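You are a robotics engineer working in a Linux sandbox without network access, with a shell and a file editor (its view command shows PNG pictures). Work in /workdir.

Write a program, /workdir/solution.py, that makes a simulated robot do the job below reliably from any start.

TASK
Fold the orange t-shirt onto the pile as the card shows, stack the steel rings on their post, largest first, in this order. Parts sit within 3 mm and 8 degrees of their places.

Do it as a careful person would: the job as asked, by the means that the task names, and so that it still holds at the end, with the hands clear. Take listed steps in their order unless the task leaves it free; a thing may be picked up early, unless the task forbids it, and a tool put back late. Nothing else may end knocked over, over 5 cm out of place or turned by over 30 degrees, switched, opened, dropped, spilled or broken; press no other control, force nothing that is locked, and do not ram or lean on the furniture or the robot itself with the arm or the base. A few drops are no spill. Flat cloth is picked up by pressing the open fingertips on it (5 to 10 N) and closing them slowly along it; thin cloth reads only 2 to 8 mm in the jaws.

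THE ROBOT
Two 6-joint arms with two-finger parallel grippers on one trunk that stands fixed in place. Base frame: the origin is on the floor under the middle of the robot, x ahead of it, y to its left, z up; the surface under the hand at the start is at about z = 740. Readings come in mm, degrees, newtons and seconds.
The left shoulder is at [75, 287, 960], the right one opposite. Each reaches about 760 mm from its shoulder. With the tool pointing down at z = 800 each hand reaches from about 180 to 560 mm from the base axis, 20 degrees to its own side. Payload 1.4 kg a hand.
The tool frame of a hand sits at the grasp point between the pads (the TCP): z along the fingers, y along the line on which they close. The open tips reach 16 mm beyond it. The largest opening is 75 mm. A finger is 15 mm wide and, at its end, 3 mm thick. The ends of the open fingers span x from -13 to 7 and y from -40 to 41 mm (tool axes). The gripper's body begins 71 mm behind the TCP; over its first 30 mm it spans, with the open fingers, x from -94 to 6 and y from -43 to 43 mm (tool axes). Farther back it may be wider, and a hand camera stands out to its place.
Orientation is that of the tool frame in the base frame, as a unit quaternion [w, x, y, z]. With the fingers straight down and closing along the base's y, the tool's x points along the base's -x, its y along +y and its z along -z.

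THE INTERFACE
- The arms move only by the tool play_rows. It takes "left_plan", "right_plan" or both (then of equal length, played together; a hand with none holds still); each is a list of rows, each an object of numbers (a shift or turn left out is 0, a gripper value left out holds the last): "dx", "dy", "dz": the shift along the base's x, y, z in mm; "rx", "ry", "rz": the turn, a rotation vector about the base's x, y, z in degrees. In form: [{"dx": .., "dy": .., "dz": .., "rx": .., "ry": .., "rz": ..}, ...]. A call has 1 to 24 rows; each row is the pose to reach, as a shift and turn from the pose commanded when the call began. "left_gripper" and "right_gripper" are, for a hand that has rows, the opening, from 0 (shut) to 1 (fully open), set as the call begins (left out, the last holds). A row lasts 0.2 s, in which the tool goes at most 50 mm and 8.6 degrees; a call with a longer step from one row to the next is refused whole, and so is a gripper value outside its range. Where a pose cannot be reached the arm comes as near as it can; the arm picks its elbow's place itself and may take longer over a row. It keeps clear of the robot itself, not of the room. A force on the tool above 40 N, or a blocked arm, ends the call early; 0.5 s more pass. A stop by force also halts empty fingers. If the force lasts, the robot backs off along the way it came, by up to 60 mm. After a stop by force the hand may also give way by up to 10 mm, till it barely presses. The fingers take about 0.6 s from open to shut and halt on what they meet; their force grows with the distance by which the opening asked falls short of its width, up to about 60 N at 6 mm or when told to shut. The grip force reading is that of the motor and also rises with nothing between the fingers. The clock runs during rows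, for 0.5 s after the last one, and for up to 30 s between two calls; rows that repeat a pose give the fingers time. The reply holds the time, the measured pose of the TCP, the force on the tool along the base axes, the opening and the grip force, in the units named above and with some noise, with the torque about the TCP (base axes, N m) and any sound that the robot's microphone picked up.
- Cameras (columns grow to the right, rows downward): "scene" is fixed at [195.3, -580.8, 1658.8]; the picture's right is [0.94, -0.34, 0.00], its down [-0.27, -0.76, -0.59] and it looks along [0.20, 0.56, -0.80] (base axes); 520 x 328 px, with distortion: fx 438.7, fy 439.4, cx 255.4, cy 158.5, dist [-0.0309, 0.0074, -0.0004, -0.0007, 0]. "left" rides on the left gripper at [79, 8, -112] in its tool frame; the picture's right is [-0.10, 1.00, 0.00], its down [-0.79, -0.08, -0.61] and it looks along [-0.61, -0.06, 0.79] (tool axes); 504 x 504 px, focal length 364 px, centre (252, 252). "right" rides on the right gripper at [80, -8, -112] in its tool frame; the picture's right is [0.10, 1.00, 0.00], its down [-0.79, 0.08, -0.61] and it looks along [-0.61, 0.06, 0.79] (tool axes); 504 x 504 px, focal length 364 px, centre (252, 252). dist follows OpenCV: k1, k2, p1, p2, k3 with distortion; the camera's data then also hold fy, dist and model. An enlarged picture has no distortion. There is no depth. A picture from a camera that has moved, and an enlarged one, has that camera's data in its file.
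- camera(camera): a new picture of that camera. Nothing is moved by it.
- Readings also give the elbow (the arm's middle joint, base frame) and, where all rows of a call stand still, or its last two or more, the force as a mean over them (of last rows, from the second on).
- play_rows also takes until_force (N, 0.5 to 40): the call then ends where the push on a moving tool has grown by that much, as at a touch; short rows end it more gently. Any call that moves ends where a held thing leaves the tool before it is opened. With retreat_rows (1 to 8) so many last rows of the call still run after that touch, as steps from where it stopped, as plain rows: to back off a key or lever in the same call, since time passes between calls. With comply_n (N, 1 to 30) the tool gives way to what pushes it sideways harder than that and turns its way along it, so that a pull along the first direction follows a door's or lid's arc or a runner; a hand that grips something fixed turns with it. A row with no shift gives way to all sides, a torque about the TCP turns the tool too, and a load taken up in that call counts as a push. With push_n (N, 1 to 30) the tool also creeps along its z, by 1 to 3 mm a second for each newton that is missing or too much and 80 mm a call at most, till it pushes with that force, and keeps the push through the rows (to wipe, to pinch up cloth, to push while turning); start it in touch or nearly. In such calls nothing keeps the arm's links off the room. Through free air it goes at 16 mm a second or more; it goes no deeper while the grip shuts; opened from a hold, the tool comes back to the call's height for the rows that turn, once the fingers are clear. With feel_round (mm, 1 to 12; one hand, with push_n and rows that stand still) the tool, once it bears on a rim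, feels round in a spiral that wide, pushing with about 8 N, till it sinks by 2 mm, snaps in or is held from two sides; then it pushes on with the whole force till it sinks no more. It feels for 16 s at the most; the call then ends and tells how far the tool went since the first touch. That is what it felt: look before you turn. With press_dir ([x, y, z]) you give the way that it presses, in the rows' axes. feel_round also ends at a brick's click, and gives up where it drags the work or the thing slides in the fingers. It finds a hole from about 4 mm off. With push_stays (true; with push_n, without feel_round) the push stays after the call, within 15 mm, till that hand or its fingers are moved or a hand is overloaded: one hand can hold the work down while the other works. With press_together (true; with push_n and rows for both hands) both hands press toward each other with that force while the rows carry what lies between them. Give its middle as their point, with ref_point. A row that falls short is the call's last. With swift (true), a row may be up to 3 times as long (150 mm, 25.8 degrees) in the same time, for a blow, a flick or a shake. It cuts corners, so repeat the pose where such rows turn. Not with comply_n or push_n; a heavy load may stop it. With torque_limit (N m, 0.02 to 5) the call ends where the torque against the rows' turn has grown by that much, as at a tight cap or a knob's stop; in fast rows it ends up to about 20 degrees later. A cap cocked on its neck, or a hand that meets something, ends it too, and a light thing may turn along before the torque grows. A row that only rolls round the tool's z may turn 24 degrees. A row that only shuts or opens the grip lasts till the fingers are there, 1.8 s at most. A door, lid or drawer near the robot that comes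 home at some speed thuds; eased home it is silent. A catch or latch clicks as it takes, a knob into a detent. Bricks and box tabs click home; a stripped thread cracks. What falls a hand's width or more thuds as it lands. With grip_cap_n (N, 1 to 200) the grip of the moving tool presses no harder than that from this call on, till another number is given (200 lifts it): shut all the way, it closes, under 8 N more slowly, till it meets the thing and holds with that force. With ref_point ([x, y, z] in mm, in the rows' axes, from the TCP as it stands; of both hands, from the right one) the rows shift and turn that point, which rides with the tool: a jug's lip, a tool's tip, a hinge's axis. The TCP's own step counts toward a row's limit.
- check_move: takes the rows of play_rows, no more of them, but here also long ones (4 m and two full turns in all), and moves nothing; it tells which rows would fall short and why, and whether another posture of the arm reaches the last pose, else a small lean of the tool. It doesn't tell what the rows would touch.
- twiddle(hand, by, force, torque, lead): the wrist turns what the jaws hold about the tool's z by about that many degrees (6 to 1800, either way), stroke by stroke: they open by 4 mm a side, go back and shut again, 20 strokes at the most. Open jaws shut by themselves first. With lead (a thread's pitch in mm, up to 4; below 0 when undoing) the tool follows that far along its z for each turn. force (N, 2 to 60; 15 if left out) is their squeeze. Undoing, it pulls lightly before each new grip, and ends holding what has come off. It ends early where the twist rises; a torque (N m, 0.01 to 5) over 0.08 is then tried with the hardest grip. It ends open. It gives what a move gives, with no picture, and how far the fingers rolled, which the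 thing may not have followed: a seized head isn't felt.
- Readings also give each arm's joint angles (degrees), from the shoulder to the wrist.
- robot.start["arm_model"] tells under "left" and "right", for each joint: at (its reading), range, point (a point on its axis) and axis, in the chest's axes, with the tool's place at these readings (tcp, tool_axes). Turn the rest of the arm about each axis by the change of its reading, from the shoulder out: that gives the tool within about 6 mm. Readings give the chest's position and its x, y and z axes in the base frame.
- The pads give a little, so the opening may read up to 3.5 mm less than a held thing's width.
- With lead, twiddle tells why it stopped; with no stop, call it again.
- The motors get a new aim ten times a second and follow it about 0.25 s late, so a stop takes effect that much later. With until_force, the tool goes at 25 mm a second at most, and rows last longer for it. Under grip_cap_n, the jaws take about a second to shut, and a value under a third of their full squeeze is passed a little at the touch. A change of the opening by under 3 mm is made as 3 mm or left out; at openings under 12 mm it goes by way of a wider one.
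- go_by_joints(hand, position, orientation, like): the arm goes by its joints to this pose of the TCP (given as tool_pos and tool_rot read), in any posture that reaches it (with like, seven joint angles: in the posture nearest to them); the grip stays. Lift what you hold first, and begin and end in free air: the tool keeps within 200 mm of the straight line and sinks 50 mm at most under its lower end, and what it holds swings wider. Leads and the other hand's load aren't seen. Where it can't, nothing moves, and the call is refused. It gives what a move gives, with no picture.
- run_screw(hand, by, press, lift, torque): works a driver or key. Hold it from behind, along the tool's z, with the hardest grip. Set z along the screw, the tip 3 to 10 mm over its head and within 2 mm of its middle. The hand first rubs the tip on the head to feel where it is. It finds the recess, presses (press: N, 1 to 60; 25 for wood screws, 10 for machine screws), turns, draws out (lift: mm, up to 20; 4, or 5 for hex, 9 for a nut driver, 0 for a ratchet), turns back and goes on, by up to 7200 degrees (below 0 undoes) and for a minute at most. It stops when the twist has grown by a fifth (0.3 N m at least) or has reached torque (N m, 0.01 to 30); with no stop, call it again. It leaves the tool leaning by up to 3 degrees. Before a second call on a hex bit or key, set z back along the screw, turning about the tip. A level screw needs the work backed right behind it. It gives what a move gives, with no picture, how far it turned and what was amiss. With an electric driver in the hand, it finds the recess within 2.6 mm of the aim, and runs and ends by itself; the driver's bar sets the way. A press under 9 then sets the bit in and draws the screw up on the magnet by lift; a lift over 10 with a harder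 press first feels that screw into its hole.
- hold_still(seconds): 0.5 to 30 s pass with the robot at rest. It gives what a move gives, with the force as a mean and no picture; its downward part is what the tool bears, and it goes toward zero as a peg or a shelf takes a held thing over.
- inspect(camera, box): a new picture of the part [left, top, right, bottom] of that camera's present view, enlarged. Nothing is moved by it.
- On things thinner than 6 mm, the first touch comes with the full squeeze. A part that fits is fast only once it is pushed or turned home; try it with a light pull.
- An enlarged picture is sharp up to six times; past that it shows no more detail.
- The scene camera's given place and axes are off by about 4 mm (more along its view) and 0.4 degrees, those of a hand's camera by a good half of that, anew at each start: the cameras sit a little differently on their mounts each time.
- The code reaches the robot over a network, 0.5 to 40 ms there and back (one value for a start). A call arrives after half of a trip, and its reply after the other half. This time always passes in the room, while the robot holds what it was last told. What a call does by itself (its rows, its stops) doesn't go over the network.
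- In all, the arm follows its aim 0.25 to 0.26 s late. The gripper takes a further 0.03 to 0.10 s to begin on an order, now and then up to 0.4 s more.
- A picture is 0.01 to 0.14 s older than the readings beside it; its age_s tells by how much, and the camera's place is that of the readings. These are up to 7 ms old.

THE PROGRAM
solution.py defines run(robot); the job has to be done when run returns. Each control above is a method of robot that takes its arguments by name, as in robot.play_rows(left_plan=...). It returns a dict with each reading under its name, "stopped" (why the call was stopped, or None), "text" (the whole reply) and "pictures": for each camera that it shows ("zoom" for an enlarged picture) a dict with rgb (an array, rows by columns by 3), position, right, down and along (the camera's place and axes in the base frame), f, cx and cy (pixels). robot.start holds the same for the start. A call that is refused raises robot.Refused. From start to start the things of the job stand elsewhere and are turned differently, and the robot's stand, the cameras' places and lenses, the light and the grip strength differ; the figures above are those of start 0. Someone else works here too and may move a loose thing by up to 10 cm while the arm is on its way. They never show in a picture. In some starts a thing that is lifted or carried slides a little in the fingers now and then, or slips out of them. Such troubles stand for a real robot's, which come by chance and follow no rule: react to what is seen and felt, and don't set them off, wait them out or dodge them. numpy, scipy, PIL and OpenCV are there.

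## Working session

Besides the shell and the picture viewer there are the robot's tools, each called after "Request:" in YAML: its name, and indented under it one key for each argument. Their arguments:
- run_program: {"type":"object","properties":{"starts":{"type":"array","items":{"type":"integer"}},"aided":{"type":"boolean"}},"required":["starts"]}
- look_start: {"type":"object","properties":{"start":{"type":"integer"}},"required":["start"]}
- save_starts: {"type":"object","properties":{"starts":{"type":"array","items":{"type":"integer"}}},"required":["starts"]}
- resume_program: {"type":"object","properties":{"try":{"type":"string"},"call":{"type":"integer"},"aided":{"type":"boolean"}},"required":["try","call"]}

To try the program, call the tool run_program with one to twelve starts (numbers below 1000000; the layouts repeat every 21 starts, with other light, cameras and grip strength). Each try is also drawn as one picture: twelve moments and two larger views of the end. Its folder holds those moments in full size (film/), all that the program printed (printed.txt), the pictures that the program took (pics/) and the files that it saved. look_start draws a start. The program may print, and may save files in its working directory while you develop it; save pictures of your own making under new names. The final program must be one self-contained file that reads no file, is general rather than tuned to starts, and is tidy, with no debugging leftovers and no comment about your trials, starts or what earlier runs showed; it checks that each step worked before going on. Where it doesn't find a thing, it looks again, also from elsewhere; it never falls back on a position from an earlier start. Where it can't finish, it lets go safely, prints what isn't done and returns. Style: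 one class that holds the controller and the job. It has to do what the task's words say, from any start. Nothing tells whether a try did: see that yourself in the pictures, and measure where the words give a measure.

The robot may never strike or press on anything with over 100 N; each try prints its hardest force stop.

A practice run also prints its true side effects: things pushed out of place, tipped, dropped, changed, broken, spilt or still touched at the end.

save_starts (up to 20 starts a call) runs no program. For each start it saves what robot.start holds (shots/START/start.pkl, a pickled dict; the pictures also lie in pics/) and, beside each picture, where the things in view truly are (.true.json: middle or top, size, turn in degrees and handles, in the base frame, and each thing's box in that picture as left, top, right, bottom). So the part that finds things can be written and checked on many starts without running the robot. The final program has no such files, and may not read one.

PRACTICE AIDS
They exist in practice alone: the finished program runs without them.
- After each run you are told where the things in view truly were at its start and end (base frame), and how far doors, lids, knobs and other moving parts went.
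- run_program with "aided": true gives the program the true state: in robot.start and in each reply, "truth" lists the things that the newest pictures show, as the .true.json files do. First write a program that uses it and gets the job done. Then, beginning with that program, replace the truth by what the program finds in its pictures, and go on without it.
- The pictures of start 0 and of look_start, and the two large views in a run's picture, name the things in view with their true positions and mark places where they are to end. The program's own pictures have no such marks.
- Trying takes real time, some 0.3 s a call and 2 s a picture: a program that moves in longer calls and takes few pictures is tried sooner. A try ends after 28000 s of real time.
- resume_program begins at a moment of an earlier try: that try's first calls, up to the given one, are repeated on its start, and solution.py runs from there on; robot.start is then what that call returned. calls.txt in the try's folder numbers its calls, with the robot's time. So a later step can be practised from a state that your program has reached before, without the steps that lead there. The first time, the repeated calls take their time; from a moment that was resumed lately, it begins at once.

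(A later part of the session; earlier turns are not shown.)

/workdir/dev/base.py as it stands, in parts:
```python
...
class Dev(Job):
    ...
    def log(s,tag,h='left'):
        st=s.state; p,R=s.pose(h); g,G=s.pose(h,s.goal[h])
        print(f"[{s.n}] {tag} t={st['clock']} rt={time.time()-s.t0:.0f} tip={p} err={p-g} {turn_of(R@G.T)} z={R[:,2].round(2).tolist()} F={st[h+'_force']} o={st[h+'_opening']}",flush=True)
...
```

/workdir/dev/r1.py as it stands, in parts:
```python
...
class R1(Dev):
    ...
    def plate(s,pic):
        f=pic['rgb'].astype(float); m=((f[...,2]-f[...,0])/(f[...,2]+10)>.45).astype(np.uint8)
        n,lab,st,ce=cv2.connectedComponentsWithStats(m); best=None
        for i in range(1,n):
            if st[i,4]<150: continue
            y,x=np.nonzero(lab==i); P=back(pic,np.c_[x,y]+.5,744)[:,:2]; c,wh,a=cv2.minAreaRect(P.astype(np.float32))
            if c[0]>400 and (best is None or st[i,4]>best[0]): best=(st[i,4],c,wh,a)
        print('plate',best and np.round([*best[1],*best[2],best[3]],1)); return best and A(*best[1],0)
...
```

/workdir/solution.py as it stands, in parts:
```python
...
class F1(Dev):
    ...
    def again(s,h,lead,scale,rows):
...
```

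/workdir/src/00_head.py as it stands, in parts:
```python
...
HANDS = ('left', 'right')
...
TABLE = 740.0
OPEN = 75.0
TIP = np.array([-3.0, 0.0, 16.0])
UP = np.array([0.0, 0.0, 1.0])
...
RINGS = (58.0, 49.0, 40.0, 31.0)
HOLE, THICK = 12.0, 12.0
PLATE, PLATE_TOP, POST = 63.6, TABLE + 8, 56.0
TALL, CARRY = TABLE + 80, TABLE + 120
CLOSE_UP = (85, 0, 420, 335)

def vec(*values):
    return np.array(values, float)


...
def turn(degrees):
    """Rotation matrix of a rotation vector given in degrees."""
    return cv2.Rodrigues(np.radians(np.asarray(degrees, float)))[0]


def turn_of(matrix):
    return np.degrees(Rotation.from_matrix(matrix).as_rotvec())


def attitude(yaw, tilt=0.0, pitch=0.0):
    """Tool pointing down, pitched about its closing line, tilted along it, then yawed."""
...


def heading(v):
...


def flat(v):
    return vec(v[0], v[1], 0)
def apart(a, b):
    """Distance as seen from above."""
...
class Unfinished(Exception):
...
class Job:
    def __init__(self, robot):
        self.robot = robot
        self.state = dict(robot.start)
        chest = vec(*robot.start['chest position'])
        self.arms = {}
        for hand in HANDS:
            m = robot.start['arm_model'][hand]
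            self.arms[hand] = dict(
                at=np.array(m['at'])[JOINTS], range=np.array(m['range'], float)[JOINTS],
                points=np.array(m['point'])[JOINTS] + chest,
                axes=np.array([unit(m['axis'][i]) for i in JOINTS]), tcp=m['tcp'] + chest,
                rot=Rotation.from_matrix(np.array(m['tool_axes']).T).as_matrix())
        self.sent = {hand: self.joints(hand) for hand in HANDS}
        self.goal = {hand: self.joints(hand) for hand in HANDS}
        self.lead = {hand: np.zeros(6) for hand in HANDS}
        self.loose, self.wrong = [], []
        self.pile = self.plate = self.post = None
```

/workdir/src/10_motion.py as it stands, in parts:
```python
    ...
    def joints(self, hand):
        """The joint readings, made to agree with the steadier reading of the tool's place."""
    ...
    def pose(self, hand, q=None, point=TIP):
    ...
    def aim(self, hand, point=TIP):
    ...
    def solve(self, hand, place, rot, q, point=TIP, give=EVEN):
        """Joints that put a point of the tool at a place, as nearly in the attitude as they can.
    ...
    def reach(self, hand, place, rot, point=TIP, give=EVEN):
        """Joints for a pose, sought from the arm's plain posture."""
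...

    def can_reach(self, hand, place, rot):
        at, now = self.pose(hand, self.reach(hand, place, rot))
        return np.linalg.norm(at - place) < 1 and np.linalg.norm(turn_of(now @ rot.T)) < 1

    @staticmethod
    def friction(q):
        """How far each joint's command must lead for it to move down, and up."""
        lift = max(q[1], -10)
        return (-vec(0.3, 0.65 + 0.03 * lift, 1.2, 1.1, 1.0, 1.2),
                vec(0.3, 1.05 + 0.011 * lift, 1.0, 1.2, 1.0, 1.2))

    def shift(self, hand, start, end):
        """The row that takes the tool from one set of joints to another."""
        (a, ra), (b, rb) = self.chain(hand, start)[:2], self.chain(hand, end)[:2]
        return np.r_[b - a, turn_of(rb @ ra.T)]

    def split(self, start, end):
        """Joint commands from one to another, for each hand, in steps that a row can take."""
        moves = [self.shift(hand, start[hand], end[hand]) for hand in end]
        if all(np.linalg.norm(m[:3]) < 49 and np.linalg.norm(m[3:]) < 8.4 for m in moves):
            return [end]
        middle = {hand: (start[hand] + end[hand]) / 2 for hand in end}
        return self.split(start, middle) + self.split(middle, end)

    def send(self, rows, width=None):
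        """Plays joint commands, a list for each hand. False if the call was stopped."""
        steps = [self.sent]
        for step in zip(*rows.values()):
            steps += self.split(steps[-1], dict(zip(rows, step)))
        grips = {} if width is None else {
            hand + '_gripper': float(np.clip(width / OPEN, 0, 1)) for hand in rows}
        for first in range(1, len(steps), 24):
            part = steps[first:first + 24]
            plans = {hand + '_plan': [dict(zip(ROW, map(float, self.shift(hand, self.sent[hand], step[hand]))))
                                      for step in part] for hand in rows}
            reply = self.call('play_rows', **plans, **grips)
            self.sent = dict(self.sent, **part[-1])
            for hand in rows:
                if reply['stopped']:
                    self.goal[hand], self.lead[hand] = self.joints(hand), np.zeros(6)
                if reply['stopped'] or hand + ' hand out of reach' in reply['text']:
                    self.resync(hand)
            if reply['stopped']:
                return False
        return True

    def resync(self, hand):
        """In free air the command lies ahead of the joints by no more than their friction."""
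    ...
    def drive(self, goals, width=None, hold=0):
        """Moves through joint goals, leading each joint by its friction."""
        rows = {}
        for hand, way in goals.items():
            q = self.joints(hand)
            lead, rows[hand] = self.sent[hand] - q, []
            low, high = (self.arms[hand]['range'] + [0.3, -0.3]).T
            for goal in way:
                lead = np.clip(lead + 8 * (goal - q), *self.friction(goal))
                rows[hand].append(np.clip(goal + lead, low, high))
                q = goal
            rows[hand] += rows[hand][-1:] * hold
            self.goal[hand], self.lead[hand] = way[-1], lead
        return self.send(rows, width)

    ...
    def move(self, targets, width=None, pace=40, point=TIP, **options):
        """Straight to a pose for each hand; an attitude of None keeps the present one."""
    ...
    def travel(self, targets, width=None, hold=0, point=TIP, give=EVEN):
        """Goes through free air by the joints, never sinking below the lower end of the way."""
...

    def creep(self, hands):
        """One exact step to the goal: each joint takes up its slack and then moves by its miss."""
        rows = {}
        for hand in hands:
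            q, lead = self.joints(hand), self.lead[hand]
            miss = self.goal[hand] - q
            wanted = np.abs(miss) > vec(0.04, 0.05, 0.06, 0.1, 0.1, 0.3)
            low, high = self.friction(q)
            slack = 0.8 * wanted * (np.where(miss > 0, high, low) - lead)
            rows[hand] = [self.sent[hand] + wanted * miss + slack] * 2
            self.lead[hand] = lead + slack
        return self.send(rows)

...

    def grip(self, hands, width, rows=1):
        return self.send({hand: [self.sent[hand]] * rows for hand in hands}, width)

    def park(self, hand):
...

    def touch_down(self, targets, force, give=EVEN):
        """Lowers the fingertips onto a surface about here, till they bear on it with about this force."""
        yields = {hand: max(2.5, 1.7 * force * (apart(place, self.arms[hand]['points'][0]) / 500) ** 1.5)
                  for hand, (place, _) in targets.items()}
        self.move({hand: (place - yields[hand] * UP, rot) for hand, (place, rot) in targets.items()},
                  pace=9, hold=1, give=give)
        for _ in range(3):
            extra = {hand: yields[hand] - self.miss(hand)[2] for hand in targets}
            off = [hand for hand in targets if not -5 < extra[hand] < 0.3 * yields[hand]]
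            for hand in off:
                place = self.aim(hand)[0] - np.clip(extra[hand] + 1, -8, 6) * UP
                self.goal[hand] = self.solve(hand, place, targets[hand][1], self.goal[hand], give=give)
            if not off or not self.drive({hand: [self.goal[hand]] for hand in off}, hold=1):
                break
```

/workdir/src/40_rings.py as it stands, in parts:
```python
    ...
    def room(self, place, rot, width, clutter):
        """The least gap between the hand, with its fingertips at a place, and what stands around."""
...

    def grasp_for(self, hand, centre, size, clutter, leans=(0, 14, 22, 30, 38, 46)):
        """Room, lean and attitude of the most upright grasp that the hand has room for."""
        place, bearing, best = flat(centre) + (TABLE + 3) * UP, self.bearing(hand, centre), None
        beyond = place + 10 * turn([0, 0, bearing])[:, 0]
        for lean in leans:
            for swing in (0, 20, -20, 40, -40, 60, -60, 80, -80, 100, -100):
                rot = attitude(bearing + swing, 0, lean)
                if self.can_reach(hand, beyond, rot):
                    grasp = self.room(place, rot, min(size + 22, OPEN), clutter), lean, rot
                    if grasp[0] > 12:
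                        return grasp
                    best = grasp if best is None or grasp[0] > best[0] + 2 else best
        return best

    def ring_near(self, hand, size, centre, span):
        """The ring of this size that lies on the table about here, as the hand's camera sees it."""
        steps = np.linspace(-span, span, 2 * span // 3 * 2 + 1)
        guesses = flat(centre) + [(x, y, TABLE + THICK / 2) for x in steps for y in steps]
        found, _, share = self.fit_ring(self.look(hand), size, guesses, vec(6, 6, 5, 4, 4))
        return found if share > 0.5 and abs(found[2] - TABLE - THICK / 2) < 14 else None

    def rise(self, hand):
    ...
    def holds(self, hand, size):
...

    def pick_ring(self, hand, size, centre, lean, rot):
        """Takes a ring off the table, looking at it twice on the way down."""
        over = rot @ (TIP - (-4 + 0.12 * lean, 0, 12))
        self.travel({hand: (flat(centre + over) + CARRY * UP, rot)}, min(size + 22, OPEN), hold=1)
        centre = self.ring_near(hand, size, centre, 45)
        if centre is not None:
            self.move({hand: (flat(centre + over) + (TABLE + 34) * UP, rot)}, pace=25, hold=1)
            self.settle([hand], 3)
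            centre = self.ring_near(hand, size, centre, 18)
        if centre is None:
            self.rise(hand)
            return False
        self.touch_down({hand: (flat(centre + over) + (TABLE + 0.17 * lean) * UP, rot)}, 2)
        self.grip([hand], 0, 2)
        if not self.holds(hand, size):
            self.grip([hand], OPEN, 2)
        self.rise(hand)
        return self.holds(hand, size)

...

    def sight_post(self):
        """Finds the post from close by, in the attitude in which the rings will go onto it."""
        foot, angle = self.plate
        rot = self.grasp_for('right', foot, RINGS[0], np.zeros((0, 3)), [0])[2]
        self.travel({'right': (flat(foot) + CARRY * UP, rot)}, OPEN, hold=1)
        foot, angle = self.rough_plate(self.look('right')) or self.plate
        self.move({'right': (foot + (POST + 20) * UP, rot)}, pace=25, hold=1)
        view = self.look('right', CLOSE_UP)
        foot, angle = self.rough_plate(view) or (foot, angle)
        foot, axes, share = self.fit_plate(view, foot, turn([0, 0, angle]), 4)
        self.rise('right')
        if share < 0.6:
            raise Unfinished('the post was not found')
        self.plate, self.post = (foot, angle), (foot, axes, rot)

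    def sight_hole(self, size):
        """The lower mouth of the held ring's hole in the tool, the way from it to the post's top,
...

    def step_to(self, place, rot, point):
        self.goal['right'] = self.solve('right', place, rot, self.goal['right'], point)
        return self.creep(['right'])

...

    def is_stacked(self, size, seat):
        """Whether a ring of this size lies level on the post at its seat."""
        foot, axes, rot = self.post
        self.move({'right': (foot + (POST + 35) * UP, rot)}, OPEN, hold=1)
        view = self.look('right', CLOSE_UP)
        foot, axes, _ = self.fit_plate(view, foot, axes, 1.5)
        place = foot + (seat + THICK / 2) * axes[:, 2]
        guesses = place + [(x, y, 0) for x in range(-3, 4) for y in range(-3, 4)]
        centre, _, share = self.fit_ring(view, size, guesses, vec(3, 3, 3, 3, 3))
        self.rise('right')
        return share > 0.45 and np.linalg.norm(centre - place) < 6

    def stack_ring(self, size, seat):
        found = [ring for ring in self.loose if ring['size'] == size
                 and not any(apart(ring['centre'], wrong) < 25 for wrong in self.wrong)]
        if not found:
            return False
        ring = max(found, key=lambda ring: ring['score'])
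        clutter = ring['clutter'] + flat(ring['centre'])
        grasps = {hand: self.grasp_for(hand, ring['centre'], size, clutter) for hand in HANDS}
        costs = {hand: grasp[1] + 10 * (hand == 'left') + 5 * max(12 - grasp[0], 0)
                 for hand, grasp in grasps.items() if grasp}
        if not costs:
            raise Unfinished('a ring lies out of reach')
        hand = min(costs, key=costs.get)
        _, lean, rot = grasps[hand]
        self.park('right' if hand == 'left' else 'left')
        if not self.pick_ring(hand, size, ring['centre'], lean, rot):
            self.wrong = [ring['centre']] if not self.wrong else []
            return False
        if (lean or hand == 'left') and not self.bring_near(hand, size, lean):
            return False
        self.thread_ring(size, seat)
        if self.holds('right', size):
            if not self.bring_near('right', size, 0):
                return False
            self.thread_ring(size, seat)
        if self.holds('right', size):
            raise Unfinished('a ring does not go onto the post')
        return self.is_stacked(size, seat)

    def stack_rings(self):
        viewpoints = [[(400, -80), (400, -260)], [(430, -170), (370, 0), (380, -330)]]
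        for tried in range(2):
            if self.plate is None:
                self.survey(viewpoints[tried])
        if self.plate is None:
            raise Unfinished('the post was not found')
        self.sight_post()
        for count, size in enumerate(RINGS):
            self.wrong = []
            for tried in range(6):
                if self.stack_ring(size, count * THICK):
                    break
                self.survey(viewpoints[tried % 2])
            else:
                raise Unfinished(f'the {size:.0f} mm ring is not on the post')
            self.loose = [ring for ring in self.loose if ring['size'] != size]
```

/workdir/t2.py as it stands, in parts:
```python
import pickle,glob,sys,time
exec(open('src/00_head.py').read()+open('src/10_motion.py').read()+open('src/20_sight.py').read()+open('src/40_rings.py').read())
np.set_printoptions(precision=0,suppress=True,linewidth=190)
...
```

Request:
run_program:
  starts: [22,133,44]
  aided: true

```text
start 22: the program ran to its end; ended at 87 s after 42 calls; force stops 0; side effects: none; picture: runs/016_start22/film.png
truly, at the start (base frame, mm): orange t-shirt middle [411.0, 298.0, 742.0], its own corners (two of the hem, then the upper outer ends) [[196.0, 110.0, 742.0], [165.0, 442.0, 742.0], [502.0, 560.0, 743.0], [549.0, 57.0, 743.0]], the middle of its top edge [613.0, 317.0, 742.0], 100% lying open; large ballast ring middle [480.0, -180.0, 746.0], turned -90.0 degrees; medium ballast ring middle [606.0, -108.0, 746.0], turned -51.0 degrees; small ballast ring middle [597.0, -242.0, 746.0], turned 15.0 degrees; tiny ballast ring middle [479.0, 4.0, 746.0], turned 140.0 degrees; probe box middle [230.0, -360.0, 755.0], turned -87.0 degrees; brown carton left bottom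 flap middle [250.0, -560.0, 748.0], turned to 0.0 degrees (shut 90.0, open 0.0); gauge block box middle [320.0, -360.0, 754.0], turned -94.0 degrees; brown carton left wall middle [335.0, -560.0, 748.0], turned to 2.0 degrees (shut 90.0, open 0.0); brown carton front bottom flap middle [246.0, -595.0, 742.0], turned to 0.0 degrees (shut 90.0, open 0.0); brown carton middle [335.0, -595.0, 742.0], turned -90.0 degrees; load cell box middle [410.0, -360.0, 760.0], turned -85.0 degrees; brown carton left top flap middle [420.0, -560.0, 748.0], turned to 0.0 degrees (shut 90.0, open 0.0); brown carton front top flap middle [424.0, -595.0, 742.0], turned to 0.0 degrees (shut 90.0, open 0.0); folded orange t-shirt middle [292.0, -92.0, 771.0], turned -91.0 degrees; address label middle [560.0, -380.0, 815.0], turned -90.0 degrees
truly, at the end (base frame, mm): orange t-shirt middle [411.0, 298.0, 742.0], its own corners (two of the hem, then the upper outer ends) [[196.0, 110.0, 742.0], [165.0, 442.0, 742.0], [502.0, 560.0, 743.0], [549.0, 57.0, 743.0]], the middle of its top edge [613.0, 317.0, 742.0], 100% lying open; large ballast ring middle [480.0, -180.0, 746.0], turned -90.0 degrees; medium ballast ring middle [606.0, -108.0, 746.0], turned -51.0 degrees; small ballast ring middle [597.0, -242.0, 746.0], turned 15.0 degrees; probe box middle [230.0, -360.0, 755.0], turned -87.0 degrees; gauge block box middle [320.0, -360.0, 754.0], turned -94.0 degrees; load cell box middle [410.0, -360.0, 760.0], turned -85.0 degrees; brown carton left bottom flap middle [250.0, -560.0, 748.0], turned to 0.0 degrees (shut 90.0, open 0.0); brown carton left wall middle [335.0, -560.0, 748.0], turned to 2.0 degrees (shut 90.0, open 0.0); brown carton front bottom flap middle [246.0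, -595.0, 742.0], turned to 0.0 degrees (shut 90.0, open 0.0); brown carton middle [335.0, -595.0, 742.0], turned -90.0 degrees; brown carton left top flap middle [420.0, -560.0, 748.0], turned to 0.0 degrees (shut 90.0, open 0.0); folded orange t-shirt middle [292.0, -92.0, 771.0], turned -91.0 degrees; brown carton front top flap middle [424.0, -595.0, 742.0], turned to 0.0 degrees (shut 90.0, open 0.0); address label middle [560.0, -380.0, 815.0], turned -90.0 degrees; folded orange t-shirt middle [302.0, -90.0, 750.0], turned -94.0 degrees
truly, parts that move: brown carton left bottom flap turns from 90 (shut) to 0 (open) degrees: 0 at the start, 0 to 0 on the way, 0 at the end; brown carton left wall turns from 90 (shut) to 0 (open) degrees: 2 at the start, 2 to 2 on the way, 2 at the end; brown carton front bottom flap turns from 90 (shut) to 0 (open) degrees: 0 at the start, 0 to 0 on the way, 0 at the end; brown carton left top flap turns from 90 (shut) to 0 (open) degrees: 0 at the start, 0 to 0 on the way, 0 at the end; brown carton front top flap turns from 90 (shut) to 0 (open) degrees: 0 at the start, 0 to 0 on the way, 0 at the end; brown carton back bottom flap turns from 90 (shut) to 0 (open) degrees: 0 at the start, 0 to 0 on the way, 0 at the end

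start 133: the program ran to its end; ended at 76 s after 41 calls; force stops 0; side effects: none; picture: runs/016_start133/film.png
truly, at the start (base frame, mm): orange t-shirt middle [421.0, 270.0, 742.0], its own corners (two of the hem, then the upper outer ends) [[202.0, 88.0, 742.0], [178.0, 420.0, 742.0], [518.0, 530.0, 743.0], [553.0, 27.0, 743.0]], the middle of its top edge [623.0, 285.0, 742.0], 100% lying open; large ballast ring middle [614.0, -129.0, 746.0], turned -100.0 degrees; medium ballast ring middle [569.0, -46.0, 746.0], turned 90.0 degrees; small ballast ring middle [477.0, 10.0, 746.0], turned 97.0 degrees; tiny ballast ring middle [400.0, -273.0, 746.0], turned -11.0 degrees; folded orange t-shirt middle [287.0, -106.0, 771.0], turned -88.0 degrees; folded orange t-shirt middle [298.0, -101.0, 750.0], turned -90.0 degrees; gauge block box middle [320.0, -360.0, 754.0], turned -94.0 degrees; load cell box middle [410.0, -360.0, 760.0], turned -85.0 degrees; address label middle [560.0, -380.0, 815.0], turned -90.0 degrees; label feeder middle [586.0, -380.0, 777.0], turned -90.0 degrees
truly, at the end (base frame, mm): orange t-shirt middle [421.0, 270.0, 742.0], its own corners (two of the hem, then the upper outer ends) [[202.0, 88.0, 742.0], [178.0, 420.0, 742.0], [518.0, 530.0, 743.0], [553.0, 27.0, 743.0]], the middle of its top edge [623.0, 285.0, 742.0], 100% lying open; large ballast ring middle [614.0, -129.0, 746.0], turned -100.0 degrees; medium ballast ring middle [569.0, -46.0, 746.0], turned 90.0 degrees; small ballast ring middle [477.0, 10.0, 746.0], turned 97.0 degrees; tiny ballast ring middle [400.0, -273.0, 746.0], turned -11.0 degrees; probe box middle [230.0, -360.0, 755.0], turned -87.0 degrees; gauge block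 box middle [320.0, -360.0, 754.0], turned -94.0 degrees; load cell box middle [410.0, -360.0, 760.0], turned -85.0 degrees; brown carton left bottom flap middle [250.0, -560.0, 748.0], turned to 0.0 degrees (shut 90.0, open 0.0); brown carton left wall middle [335.0, -560.0, 748.0], turned to 2.0 degrees (shut 90.0, open 0.0); brown carton front bottom flap middle [246.0, -595.0, 742.0], turned to 0.0 degrees (shut 90.0, open 0.0); brown carton middle [335.0, -595.0, 742.0], turned -90.0 degrees; brown carton left top flap middle [420.0, -560.0, 748.0], turned to 0.0 degrees (shut 90.0, open 0.0); folded orange t-shirt middle [287.0, -106.0, 771.0], turned -88.0 degrees; folded orange t-shirt middle [298.0, -101.0, 750.0], turned -90.0 degrees; brown carton front top flap middle [424.0, -595.0, 742.0], turned to 0.0 degrees (shut 90.0, open 0.0)
truly, parts that move: brown carton left bottom flap turns from 90 (shut) to 0 (open) degrees: 0 at the start, 0 to 0 on the way, 0 at the end; brown carton left wall turns from 90 (shut) to 0 (open) degrees: 2 at the start, 2 to 2 on the way, 2 at the end; brown carton front bottom flap turns from 90 (shut) to 0 (open) degrees: 0 at the start, 0 to 0 on the way, 0 at the end; brown carton left top flap turns from 90 (shut) to 0 (open) degrees: 0 at the start, 0 to 0 on the way, 0 at the end; brown carton front top flap turns from 90 (shut) to 0 (open) degrees: 0 at the start, 0 to 0 on the way, 0 at the end

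start 44: the program ran to its end; ended at 88 s after 42 calls; force stops 0; side effects: none; picture: runs/016_start44/film.png
truly, at the start (base frame, mm): orange t-shirt middle [416.0, 297.0, 742.0], its own corners (two of the hem, then the upper outer ends) [[206.0, 103.0, 742.0], [166.0, 434.0, 742.0], [499.0, 561.0, 743.0], [561.0, 60.0, 743.0]], the middle of its top edge [617.0, 322.0, 742.0], 100% lying open; large ballast ring middle [490.0, -164.0, 746.0], turned -93.0 degrees; medium ballast ring middle [565.0, -47.0, 746.0], turned 99.0 degrees; small ballast ring middle [403.0, 33.0, 746.0], turned -107.0 degrees; tiny ballast ring middle [533.0, -235.0, 746.0], turned 107.0 degrees; brown carton left bottom flap middle [250.0, -560.0, 748.0], turned to 0.0 degrees (shut 90.0, open 0.0); probe box middle [230.0, -360.0, 755.0], turned -87.0 degrees; gauge block box middle [320.0, -360.0, 754.0], turned -94.0 degrees; brown carton left wall middle [335.0, -560.0, 748.0], turned to 2.0 degrees (shut 90.0, open 0.0); brown carton front bottom flap middle [246.0, -595.0, 742.0], turned to 0.0 degrees (shut 90.0, open 0.0); brown carton middle [335.0, -595.0, 742.0], turned -90.0 degrees; load cell box middle [410.0, -360.0, 760.0], turned -85.0 degrees; brown carton left top flap middle [420.0, -560.0, 748.0], turned to 0.0 degrees (shut 90.0, open 0.0); brown carton front top flap middle [424.0, -595.0, 742.0], turned to 0.0 degrees (shut 90.0, open 0.0); address label middle [560.0, -380.0, 815.0], turned -90.0 degrees; brown carton back bottom flap middle [246.0, -745.0, 751.0], turned to 0.0 degrees (shut 90.0, open 0.0)
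truly, at the end (base frame, mm): orange t-shirt middle [416.0, 297.0, 742.0], its own corners (two of the hem, then the upper outer ends) [[206.0, 103.0, 742.0], [166.0, 434.0, 742.0], [499.0, 561.0, 743.0], [561.0, 60.0, 743.0]], the middle of its top edge [617.0, 322.0, 742.0], 100% lying open; large ballast ring middle [490.0, -164.0, 746.0], turned -93.0 degrees; medium ballast ring middle [565.0, -47.0, 746.0], turned 99.0 degrees; small ballast ring middle [403.0, 33.0, 746.0], turned -107.0 degrees; tiny ballast ring middle [533.0, -235.0, 746.0], turned 107.0 degrees; probe box middle [230.0, -360.0, 755.0], turned -87.0 degrees; gauge block box middle [320.0, -360.0, 754.0], turned -94.0 degrees; load cell box middle [410.0, -360.0, 760.0], turned -85.0 degrees; brown carton left bottom flap middle [250.0, -560.0, 748.0], turned to 0.0 degrees (shut 90.0, open 0.0); brown carton left wall middle [335.0, -560.0, 748.0], turned to 2.0 degrees (shut 90.0, open 0.0); folded orange t-shirt middle [288.0, -162.0, 771.0], turned -86.0 degrees; brown carton front bottom flap middle [246.0, -595.0, 742.0], turned to 0.0 degrees (shut 90.0, open 0.0); folded orange t-shirt middle [300.0, -155.0, 750.0], turned -88.0 degrees; brown carton middle [335.0, -595.0, 742.0], turned -90.0 degrees; brown carton left top flap middle [420.0, -560.0, 748.0], turned to 0.0 degrees (shut 90.0, open 0.0); brown carton front top flap middle [424.0, -595.0, 742.0], turned to 0.0 degrees (shut 90.0, open 0.0)
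truly, parts that move: brown carton left bottom flap turns from 90 (shut) to 0 (open) degrees: 0 at the start, 0 to 0 on the way, 0 at the end; brown carton left wall turns from 90 (shut) to 0 (open) degrees: 2 at the start, 2 to 2 on the way, 2 at the end; brown carton front bottom flap turns from 90 (shut) to 0 (open) degrees: 0 at the start, 0 to 0 on the way, 0 at the end; brown carton left top flap turns from 90 (shut) to 0 (open) degrees: 0 at the start, 0 to 0 on the way, 0 at the end; brown carton front top flap turns from 90 (shut) to 0 (open) degrees: 0 at the start, 0 to 0 on the way, 0 at the end; brown carton back bottom flap turns from 90 (shut) to 0 (open) degrees: 0 at the start, 0 to 0 on the way, 0 at the end
```

```bash
cd /workdir/runs; paste 016_start22/log.txt 016_start133/log.txt 016_start44/log.txt | sed 's/\. / /g; s/  */ /g'
```

```text
posture [ 32.1 54.2 53.7 72.1 90 -70.3] [-5.7 5.4 -2.5]	posture [ 32.1 54.1 53.9 72 90 -70.3] [ 2.3 -0.9 -1.2]	posture [ 32.1 54.1 53.9 72 90 -70.3] [-3.5 2.4 -0.7]
[-4.4 2.1 -4.1] [ -73 201 -58 -20 -81 -118.]	[-2.9 1.1 -3.5] [-51 189 -22 -43 -70 -57.]	[-4.1 -0.5 -5.8] [ -45 134 24 -101 -79 -97.]
[ 1.3 -2.9 -0.8] [ -39 208 -91 6 -91 -108.]	[ 0.7 -0.2 0.2] [ -51 106 131 -152 -89 -76.]	[ 1.1 0.8 -0.4] [ -41 79 120 -144 -69 -117.]
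[2.1 0.8 1.9] [-34 197 -23 -12 -90 -93.]	[-1.1 -0.3 -1.5] [-47 144 31 -89 -67 -62.]	[-0.2 0.6 -0.5] [-50 128 18 -60 -71 -92.]
[-1.6 -1.3 -1.9] [-28 142 30 -88 -81 -91.]	[1.3 0.4 0.4] [-47 155 20 -52 -78 -59.]	[-0.5 -1.4 0.7] [-47 132 22 -91 -91 -99.]
[0.3 1 1.1] [ -39 198 -47 -15 -89 -102.]	[-0.6 -0 -2.4] [ -43 86 92 -106 -58 -70.]	[ 0.2 -1.2 -1 ] [ -36 133 -5 -70 -100 -99.]
[ 0.6 0.7 -0.8] [-44 150 21 -50 -90 -81.]	[-0.6 -1.4 1.8] [ -43 116 71 -128 -86 -49.]	[0.9 1.1 0.7] [ -31 97 81 -118 -70 -88.]
[ 0.7 -0.3 -0 ] [-33 149 26 -44 -83 -77.]	[-1.1 1.5 -2.4] [-60 124 6 -60 -75 -85.]	[ 0.2 -0.4 -0.4] [ -30 97 71 -107 -82 -83.]
[ 0.3 1.7 -0.2] [ -43 121 74 -52 -73 -109.]	[ 1.8 -0.1 4.2] [-51 160 34 -76 -83 -57.]	[-0.8 1 -1.8] [-45 100 24 -62 -79 -86.]
[-0.5 0.1 -0.5] [ -50 112 75 -57 -82 -116.]	[-1.4 -0.7 -3.1] [-56 116 40 -95 -92 -64.]	[ 0.8 -0.9 1.7] [-36 107 47 -84 -91 -82.]
posture [27.4 36.2 85.9 35.8 90 0 ] [-1.8 1.6 -1.6]	posture [27.5 36.2 86.1 35.7 90 0 ] [-2.4 0.6 -2.3]	posture [27.4 36.2 86 35.8 90 0 ] [-2.5 1.5 -2.6]
[-2.6 0.2 -4 ] [ -42 128 38 -73 -86 -109.]	[-3.6 -0.1 -4 ] [ -38 117 67 -126 -56 -49.]	[-4.5 -2.3 -6.4] [ -25 109 28 -113 -78 -78.]
[-1.7 -1.3 -0.9] [ -39 154 -23 -52 -88 -103.]	[ 0.5 -0.2 -0.8] [ -41 107 62 -108 -79 -62.]	[1.8 1.7 0.9] [ -31 71 111 -150 -70 -80.]
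[-1.7 0.7 0.2] [ -59 156 -14 -90 -99 -105.]	[ 0.6 -1.3 3.4] [ -21 160 49 -115 -69 -44.]	[-1.3 -0.9 0.1] [ -33 98 72 -148 -80 -82.]
[ 3.7 -1.6 1.8] [-13 174 -16 -38 -69 -72.]	[-1.3 1.7 -3.8] [-47 113 41 -90 -77 -72.]	[-0.9 0.7 -0.6] [ -45 117 23 -103 -80 -88.]
[ 0.3 -0.5 -2 ] [ -6 131 14 -57 -66 -50.]	[-0.9 -0.1 -0.5] [-54 119 23 -89 -82 -60.]	[ 0.8 -0.1 -0.8] [-36 104 23 -81 -67 -85.]
[-1.2 2 1.3] [-39 140 31 -86 -86 -95.]	[ 1.8 -1 0.9] [-34 113 51 -98 -82 -44.]	[ 1.4 -0.4 1.4] [-33 103 54 -96 -95 -98.]
[ 2.8 -1.2 0.9] [ -16 112 95 -114 -96 -84.]	[-1.6 -1.8 -0.2] [-23 149 -12 -83 -80 -53.]	[-0.5 0.3 -0.5] [ -33 93 62 -109 -73 -67.]
[-2.9 1.2 -1.7] [-34 138 14 -65 -69 -81.]	[1.7 2.4 0.2] [ -39 97 80 -119 -83 -60.]	[-0.6 -0.8 0.3] [ -27 99 65 -135 -74 -83.]
[1.6 0.1 0.7] [ -25 102 91 -117 -64 -79.]	[ 0.4 0.1 -1.1] [ -36 64 113 -139 -75 -59.]	[-0.2 -0.2 0 ] [-31 134 -2 -70 -88 -91.]
posture [ 52.9 61.4 49.2 69.4 90 -47.1] [-4.8 -2.3 -2.5]	posture [ 52.9 61.3 49.4 69.3 90 -47.1] [-0.5 0.5 -0.4]	posture [ 52.9 61.3 49.4 69.3 90 -47.1] [-2.7 0.4 -1.4]
[-4.2 0.8 -5.1] [ -69 178 -33 -11 -81 -112.]	[-2.5 0.4 -4.4] [ -44 93 145 -145 -59 -80.]	[-3.7 -2.2 -6.5] [ -43 153 -21 -51 -80 -110.]
[-1.2 -0.7 0.5] [ -83 147 32 -89 -102 -139.]	[-2.2 -2.3 -2.3] [-48 156 -32 -63 -59 -64.]	[ 1.2 -0.3 0 ] [ -31 104 71 -111 -79 -95.]
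[ 2.7 -3.3 0.3] [ -23 188 -36 -57 -74 -101.]	[1.9 1.1 3 ] [-53 217 -77 -4 -97 -63.]	[-0.9 -0 -0.5] [ -46 129 11 -71 -98 -105.]
[-0.4 3.7 -2.3] [ -60 93 95 -85 -95 -111.]	[-2.4 -2.9 -4.1] [ -45 181 -109 -26 -75 -80.]	[1 0.6 1.3] [-30 122 59 -95 -70 -92.]
[-1.3 -1.8 0.5] [ -55 80 128 -159 -85 -124.]	[2.2 1.4 3.6] [ -37 230 -114 5 -84 -80.]	[ 0.1 -1.4 -0.7] [ -29 105 70 -123 -91 -74.]
[3.6 2.1 1.5] [-34 145 50 -27 -74 -89.]	[-0.7 1.4 -1 ] [-54 189 -59 -18 -82 -73.]	[-1.1 0.5 0.1] [-36 142 6 -82 -70 -67.]
[ 0.6 -1.6 0.3] [ -17 99 140 -117 -74 -73.]	[-0.7 -0.7 -2.2] [-47 130 3 -69 -61 -75.]	[1.4 0.1 0.2] [-31 124 43 -89 -90 -79.]
[-1.2 -0.8 -1.5] [-31 113 74 -83 -96 -80.]	[ 0.5 -0.1 4.1] [-48 199 -35 -64 -78 -80.]	[-0.2 0.6 -1.9] [-34 119 10 -43 -81 -74.]
[-0.7 1.7 3.1] [ -45 167 47 -66 -87 -104.]	[ 0.5 -2 -2.9] [-25 169 -46 -62 -66 -61.]	[-0.8 1.1 0.4] [-50 83 88 -97 -81 -86.]
posture [-18.3 2.3 129.1 48.5 90 -18.3] [-3 1.4 -1.8]	posture [-18.3 2.3 129.2 48.5 90 -18.3] [-6.3 0.9 -2.3]	posture [-18.4 2.3 129.2 48.5 90 -18.3] [-4.5 3 -1.4]
[-2.2 0.6 -3.3] [-21 78 39 -59 -81 -61.]	[-3.9 1.1 -4.8] [ -32 31 36 -75 -101 -82.]	[-1.2 1.2 -2.1] [-48 73 74 -92 -87 -84.]
[0.9 1.3 2.4] [-49 123 58 -95 -71 -79.]	[-0.9 1.4 1.2] [-55 89 9 -92 -88 -53.]	[-0.5 0.5 0.4] [ -56 78 76 -110 -91 -104.]
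[-0.3 -1.2 -0.5] [-29 116 52 -80 -86 -84.]	[ 0.9 -1.2 1 ] [ -28 87 39 -107 -79 -38.]	[-0 -0.2 -0 ] [ -46 78 75 -110 -78 -70.]
[ 1.4 -0.2 -1.7] [-32 49 77 -56 -79 -79.]	[-0.3 -0.9 0.9] [ -5 107 44 -121 -80 -36.]	[-0.7 0.2 0.5] [ -53 92 72 -128 -90 -89.]
[-1.8 1.6 -0.1] [-45 73 47 -73 -68 -82.]	[-0.3 0.3 -1.4] [ -8 88 26 -94 -81 -49.]	[ 0.5 -1 -1 ] [ -28 57 83 -109 -81 -74.]
[ 2.4 -2 0.4] [-17 62 75 -44 -70 -74.]	[-1 0 -1.1] [-10 64 16 -90 -92 -53.]	[0.2 0.4 0.4] [ -45 74 77 -106 -90 -88.]
[-2.2 0.7 1.3] [-15 97 68 -99 -67 -69.]	[0.2 0.1 1.5] [ -10 78 38 -126 -88 -49.]	[-0.3 0.3 -0.2] [ -50 70 74 -111 -92 -94.]
[ 1.4 -0.5 0.3] [-11 83 93 -96 -62 -70.]	[-0.6 1.5 -0.5] [-24 120 -11 -94 -66 -50.]	[-0.2 -0.2 0.6] [ -30 103 61 -106 -74 -85.]
[-2.2 0.9 -0.4] [-27 121 41 -88 -81 -94.]	[1.5 0 0.7] [-44 117 13 -98 -73 -47.]	[-0.6 0.6 0.2] [ -40 128 42 -107 -73 -83.]
```

```bash
cd /workdir; python3 - <<'EOF'
import re
p='src/10_motion.py'; s=open(p).read()
s=s.replace('''        return (-vec(0.3, 0.65 + 0.03 * lift, 1.2, 1.1, 1.0, 1.2),
                vec(0.3, 1.05 + 0.011 * lift, 1.0, 1.2, 1.0, 1.2))''','''        return (-vec(0.35, 0.65 + 0.024 * lift, 1.0, 1.05, 0.85, 0.9),
                vec(0.35, 0.9 + 0.008 * lift, 0.75, 1.05, 0.85, 0.9))''')
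s=s.replace('''                if reply['stopped']:
                    self.goal[hand], self.lead[hand] = self.joints(hand), np.zeros(6)
                if reply['stopped'] or hand + ' hand out of reach' in reply['text']:
                    self.resync(hand)
''','''                if reply['stopped']:
                    self.goal[hand] = self.joints(hand)
                if reply['stopped'] or hand + ' hand out of reach' in reply['text']:
                    self.sent[hand] = self.joints(hand)
''')
s=re.sub(r"    def resync\(self, hand\):.*?\n\n(?=    def drive)","",s,flags=re.S)
s=s.replace("self.goal[hand], self.lead[hand] = way[-1], lead","self.goal[hand] = way[-1]")
a=s.index("    def creep("); b=s.index("    def grip(")
s=s[:a]+'''    def alight(self, hands):
        """Backs off and comes down to the goal again.

        Each joint then arrives from the same side every time, and stops short by a known lag."""
        rows, sides = {}, {}
        for hand in hands:
            goal, (place, rot) = self.goal[hand], self.aim(hand)
            up = self.solve(hand, place + 28 * UP, rot, goal) - goal
            sides[hand] = np.where(up < -0.01, -1, 1)
            back = sides[hand] * np.maximum(np.abs(up), (2, 6.3, 5, 5, 4.2, 4.2))
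            rows[hand] = [goal - sides[hand] * self.lag[hand] + back * k / 3 for k in (3, 3, 2, 1, 0, 0)]
        done = self.send(rows)
        for hand in hands:
            seen = sides[hand] * (self.joints(hand) - self.sent[hand])
            self.lag[hand] += 0.7 * np.clip(seen - self.lag[hand], -1, 1) * done
        return done

    def miss(self, hand):
        """How far the fingertips are from their goal."""
        return self.pose(hand)[0] - self.aim(hand)[0]

    def settle(self, hands, within=2.0, tries=2):
        """Corrects, in free air, what the soft joints have left of the last move."""
        for _ in range(tries):
            off = [hand for hand in hands if np.linalg.norm(self.miss(hand)) > within]
            if not off or not self.alight(off):
                break

    def nudge(self, hand, way, pace=5):
        """Goes on from where the tool has got to, with the joints' lag left as it is."""
        q, (place, rot) = self.joints(hand), self.pose(hand)
        n = int(np.ceil(np.linalg.norm(way) / pace + 1e-6))
        goals = [self.solve(hand, place + way * min(k / n, 1), rot, q) for k in range(1, n + 2)]
        self.goal[hand] = goals[-1]
        return self.send({hand: [self.sent[hand] + goal - q for goal in goals]})

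'''+s[b:]
s=s.replace('''    def can_reach(self, hand, place, rot):
        at, now = self.pose(hand, self.reach(hand, place, rot))
        return np.linalg.norm(at - place) < 1 and np.linalg.norm(turn_of(now @ rot.T)) < 1
''','''    def can_reach(self, hand, place, rot, bend=40):
        """Whether the hand gets to a pose with its elbow still bent by this much."""
        q = self.reach(hand, place, rot)
        at, now = self.pose(hand, q)
        return q[2] > bend and max(np.linalg.norm(at - place), np.linalg.norm(turn_of(now @ rot.T))) < 1
''')
open(p,'w').write(s)
p='src/00_head.py'; s=open(p).read()
s=s.replace("self.lead = {hand: np.zeros(6) for hand in HANDS}","self.lag = {hand: vec(0.38, 1.1, 0.55, 1.0, 0.85, 0.85) for hand in HANDS}")
s=s.replace("self.loose, self.wrong = [], []","self.loose, self.missed = [], []")
open(p,'w').write(s)

p='src/40_rings.py'; s=open(p).read()
a=s.index("    def grasp_for("); b=s.index("    def ring_near(")
s=s[:a]+'''    def grasp_for(self, hand, centre, size, clutter, leans=LEANS, bend=48):
        """Room, lean and attitude of the most upright grasp that the hand has room for."""
        place, bearing, best = flat(centre) + (TABLE + 3) * UP, self.bearing(hand, centre), None
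        for lean in leans:
            for swing in (0, 20, -20, 40, -40, 60, -60, 80, -80, 100, -100):
                rot = attitude(bearing + swing, 0, lean)
                if self.can_reach(hand, place, rot, bend):
                    grasp = self.room(place, rot, min(size + 22, OPEN), clutter), lean, rot
                    if grasp[0] > 12:
                        return grasp
                    best = grasp if best is None or grasp[0] > best[0] + 2 else best
        return best

    def best_grasp(self, ring):
        """Hand, lean and attitude for taking a ring; the right hand, upright, if it can."""
        clutter, options = ring['clutter'] + flat(ring['centre']), []
        for hand in ('right', 'left'):
            grasp = self.grasp_for(hand, ring['centre'], ring['size'], clutter)
            if grasp:
                options.append((grasp[1] + 10 * (hand == 'left') + 5 * max(12 - grasp[0], 0), hand, *grasp[1:]))
            if options and options[0][0] < 10:
                break
        if not options:
            raise Unfinished('a ring lies out of reach')
        return min(options, key=lambda option: option[0])[1:]

'''+s[b:]
a=s.index("    def pick_ring("); b=s.index("    def sight_post(")
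s=s[:a]+'''    @staticmethod
    def tips_for(centre, lean, rot, height=0):
        """Where the fingertips hold a ring on the table, or the place this high on their way to it."""
        low = flat(centre + rot @ (TIP - (-4 + 0.12 * lean, 0, 12))) + (TABLE + 0.17 * lean) * UP
        return low + rot[:, 2] * height / rot[2, 2]

    def pick_ring(self, ring):
        """Takes a ring off the table, looking at it on the way down. Gives the hand and its lean."""
        size = ring['size']
        for _ in range(3):
            hand, lean, rot = self.best_grasp(ring)
            self.park('right' if hand == 'left' else 'left')
            self.travel({hand: (self.tips_for(ring['centre'], lean, rot, CARRY - TABLE), rot)},
                        min(size + 22, OPEN), hold=1)
            centre = self.ring_near(hand, size, ring['centre'], 45)
            if centre is None:
                return None
            ring['centre'] = centre
            if self.can_reach(hand, self.tips_for(centre, lean, rot), rot):
                break
        self.move({hand: (self.tips_for(centre, lean, rot, 32), rot)}, pace=25, hold=1)
        self.settle([hand], 5, 1)
        centre = self.ring_near(hand, size, centre, 18)
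        if centre is not None:
            self.touch_down({hand: (self.tips_for(centre, lean, rot), rot)}, 2)
            self.grip([hand], 0, 2)
            if not self.holds(hand, size):
                self.grip([hand], min(size + 22, OPEN), 2)
        self.rise(hand)
        return (hand, lean) if self.holds(hand, size) else None

    def bring_near(self, ring, hand, lean):
        """Puts the held ring down left of the pile, where the right hand can take it upright."""
        size = ring['size']
        tops = [(other['centre'], TABLE + THICK) for other in self.loose if other['size'] != size]
        clutter = np.array([flat(centre) + (x, y, top) for centre, top in tops + [(self.plate[0], TALL)]
                            for x in (-30, 0, 30) for y in (-30, 0, 30)])
        spots = [vec(x, self.pile[0][1] + y, TABLE + THICK / 2)
                 for x in range(280, 440, 30) for y in range(165, 320, 30)]
        for spot in sorted(spots, key=lambda spot: apart(spot, self.plate[0])):
            if apart(clutter, spot).min() < 60:
                continue
            down = self.grasp_for(hand, spot, size, clutter, [lean])
            up = self.grasp_for('right', spot, size, clutter, [0], 56)
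            if down and up and min(down[0], up[0]) > 12:
                break
        else:
            raise Unfinished('no free place to take a ring afresh')
        place, rot = self.tips_for(spot, lean, down[2]), down[2]
        self.travel({hand: (flat(place) + CARRY * UP, rot)})
        if not self.holds(hand, size):
            return False
        self.move({hand: (place + 25 * UP, rot)}, pace=25)
        self.touch_down({hand: (place, rot)}, 2)
        self.grip([hand], min(size + 22, OPEN), 2)
        self.rise(hand)
        ring.update(centre=spot, clutter=clutter - flat(spot))
        return True

'''+s[b:]
s=s.replace("rot = self.grasp_for('right', foot, RINGS[0], np.zeros((0, 3)), [0])[2]",
"""grasps = (self.grasp_for('right', foot, RINGS[0], np.zeros((0, 3)), [0], bend) for bend in (56, 48, 36))
        rot = next(filter(None, grasps), (0, 0, attitude(self.bearing('right', foot))))[2]""")
a=s.index("    def step_to("); b=s.index("    def is_stacked(")
s=s[:a]+'''    def line_up(self, size, rot):
        """Brings the held ring's hole just over the post, by sight. Gives the gap that is left."""
        hand, mouth = 'right', vec(-5, 0, 18)
        self.move({hand: (self.post[0] + (POST + 22) * UP, rot)}, pace=20, point=mouth, hold=1)
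        for tried in range(8):
            seen = self.sight_hole(size) if self.holds(hand, size) else None
            if seen is None:
                return None
            mouth, way, tilt = seen
            if tried and -10 < way[2] and np.hypot(*way[:2]) < 0.8 + 0.15 * tried:
                return -way[2]
            if not tried and np.linalg.norm(tilt) > 3:
                rot = turn(tilt * min(1, 10 / np.linalg.norm(tilt))) @ rot
            place = self.pose(hand, point=mouth)[0] + way + (5 if tried else 7) * UP
            self.goal[hand] = self.solve(hand, place, rot, self.goal[hand], mouth)
            self.alight([hand])
        return None

    def thread_ring(self, size, seat):
        """Lowers the held ring over the post and leaves it at its seat."""
        hand, (foot, _, rot) = 'right', self.post
        self.travel({hand: (flat(foot) + CARRY * UP, rot)})
        for _ in range(4):
            gap = self.line_up(size, rot) if self.holds(hand, size) else None
            if gap is not None:
                self.nudge(hand, -(gap + 13) * UP)
                seen = self.sight_hole(size) if self.holds(hand, size) else None
                if seen is not None and seen[1][2] > 4 and np.hypot(*seen[1][:2]) < 3.5:
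                    self.nudge(hand, flat(seen[1]) - max(POST - seat - seen[1][2], 1) * UP, 8)
                    self.grip([hand], min(size + 16, OPEN), 2)
            self.rise(hand)
            if not self.holds(hand, size):
                break

'''+s[b:]
a=s.index("    def stack_ring("); b=s.index("    def stack_rings(")
s=s[:a]+'''    def stack_ring(self, size, seat):
        def promise(ring):
            return ring['score'] - 0.3 * sum(apart(ring['centre'], place) < 30 for place in self.missed)

        ring = max((ring for ring in self.loose if ring['size'] == size), key=promise, default=None)
        if ring is None:
            return False
        self.missed.append(ring['centre'])
        for _ in range(3):
            grasp = self.pick_ring(ring)
            if grasp is None:
                return False
            if grasp == ('right', 0):
                self.thread_ring(size, seat)
                if not self.holds('right', size):
                    return self.is_stacked(size, seat)
            if not self.bring_near(ring, *grasp):
                return False
        return False

'''+s[b:]
s=s.replace("self.wrong = []","self.missed = []")
open(p,'w').write(s)
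p='src/00_head.py'; s=open(p).read()
s=s.replace("CLOSE_UP =","LEANS = (0, 14, 22, 30, 38, 46)\nCLOSE_UP =")
open(p,'w').write(s)

p='dev/r2.py'; s=open(p).read()
a=s.index("    def creep("); b=s.index("    def touch_down(")
s=s[:a]+'''    def best_grasp(s,ring):
        r=Job.best_grasp(s,ring); print('PICK',ring['size'],ring['centre'],r[0],r[1],round((heading(r[2][:,1])-90-s.bearing(r[0],ring['centre'])+180)%360-180)); return r
    def pick_ring(s,ring):
        r=Job.pick_ring(s,ring); s.log(f'picked {r}',r[0] if r else H); return r
'''+s[b:]
open(p,'w').write(s)
EOF
./mk.sh src/00_head.py src/10_motion.py src/20_sight.py src/40_rings.py dev/base.py dev/r2.py; grep -n "lead\b" solution.py
```

```text
165:        """How far each joint's command must lead for it to move down, and up."""
210:            lead, rows[hand] = self.sent[hand] - q, []
213:                lead = np.clip(lead + 8 * (goal - q), *self.friction(goal))
214:                rows[hand].append(np.clip(goal + lead, low, high))
```

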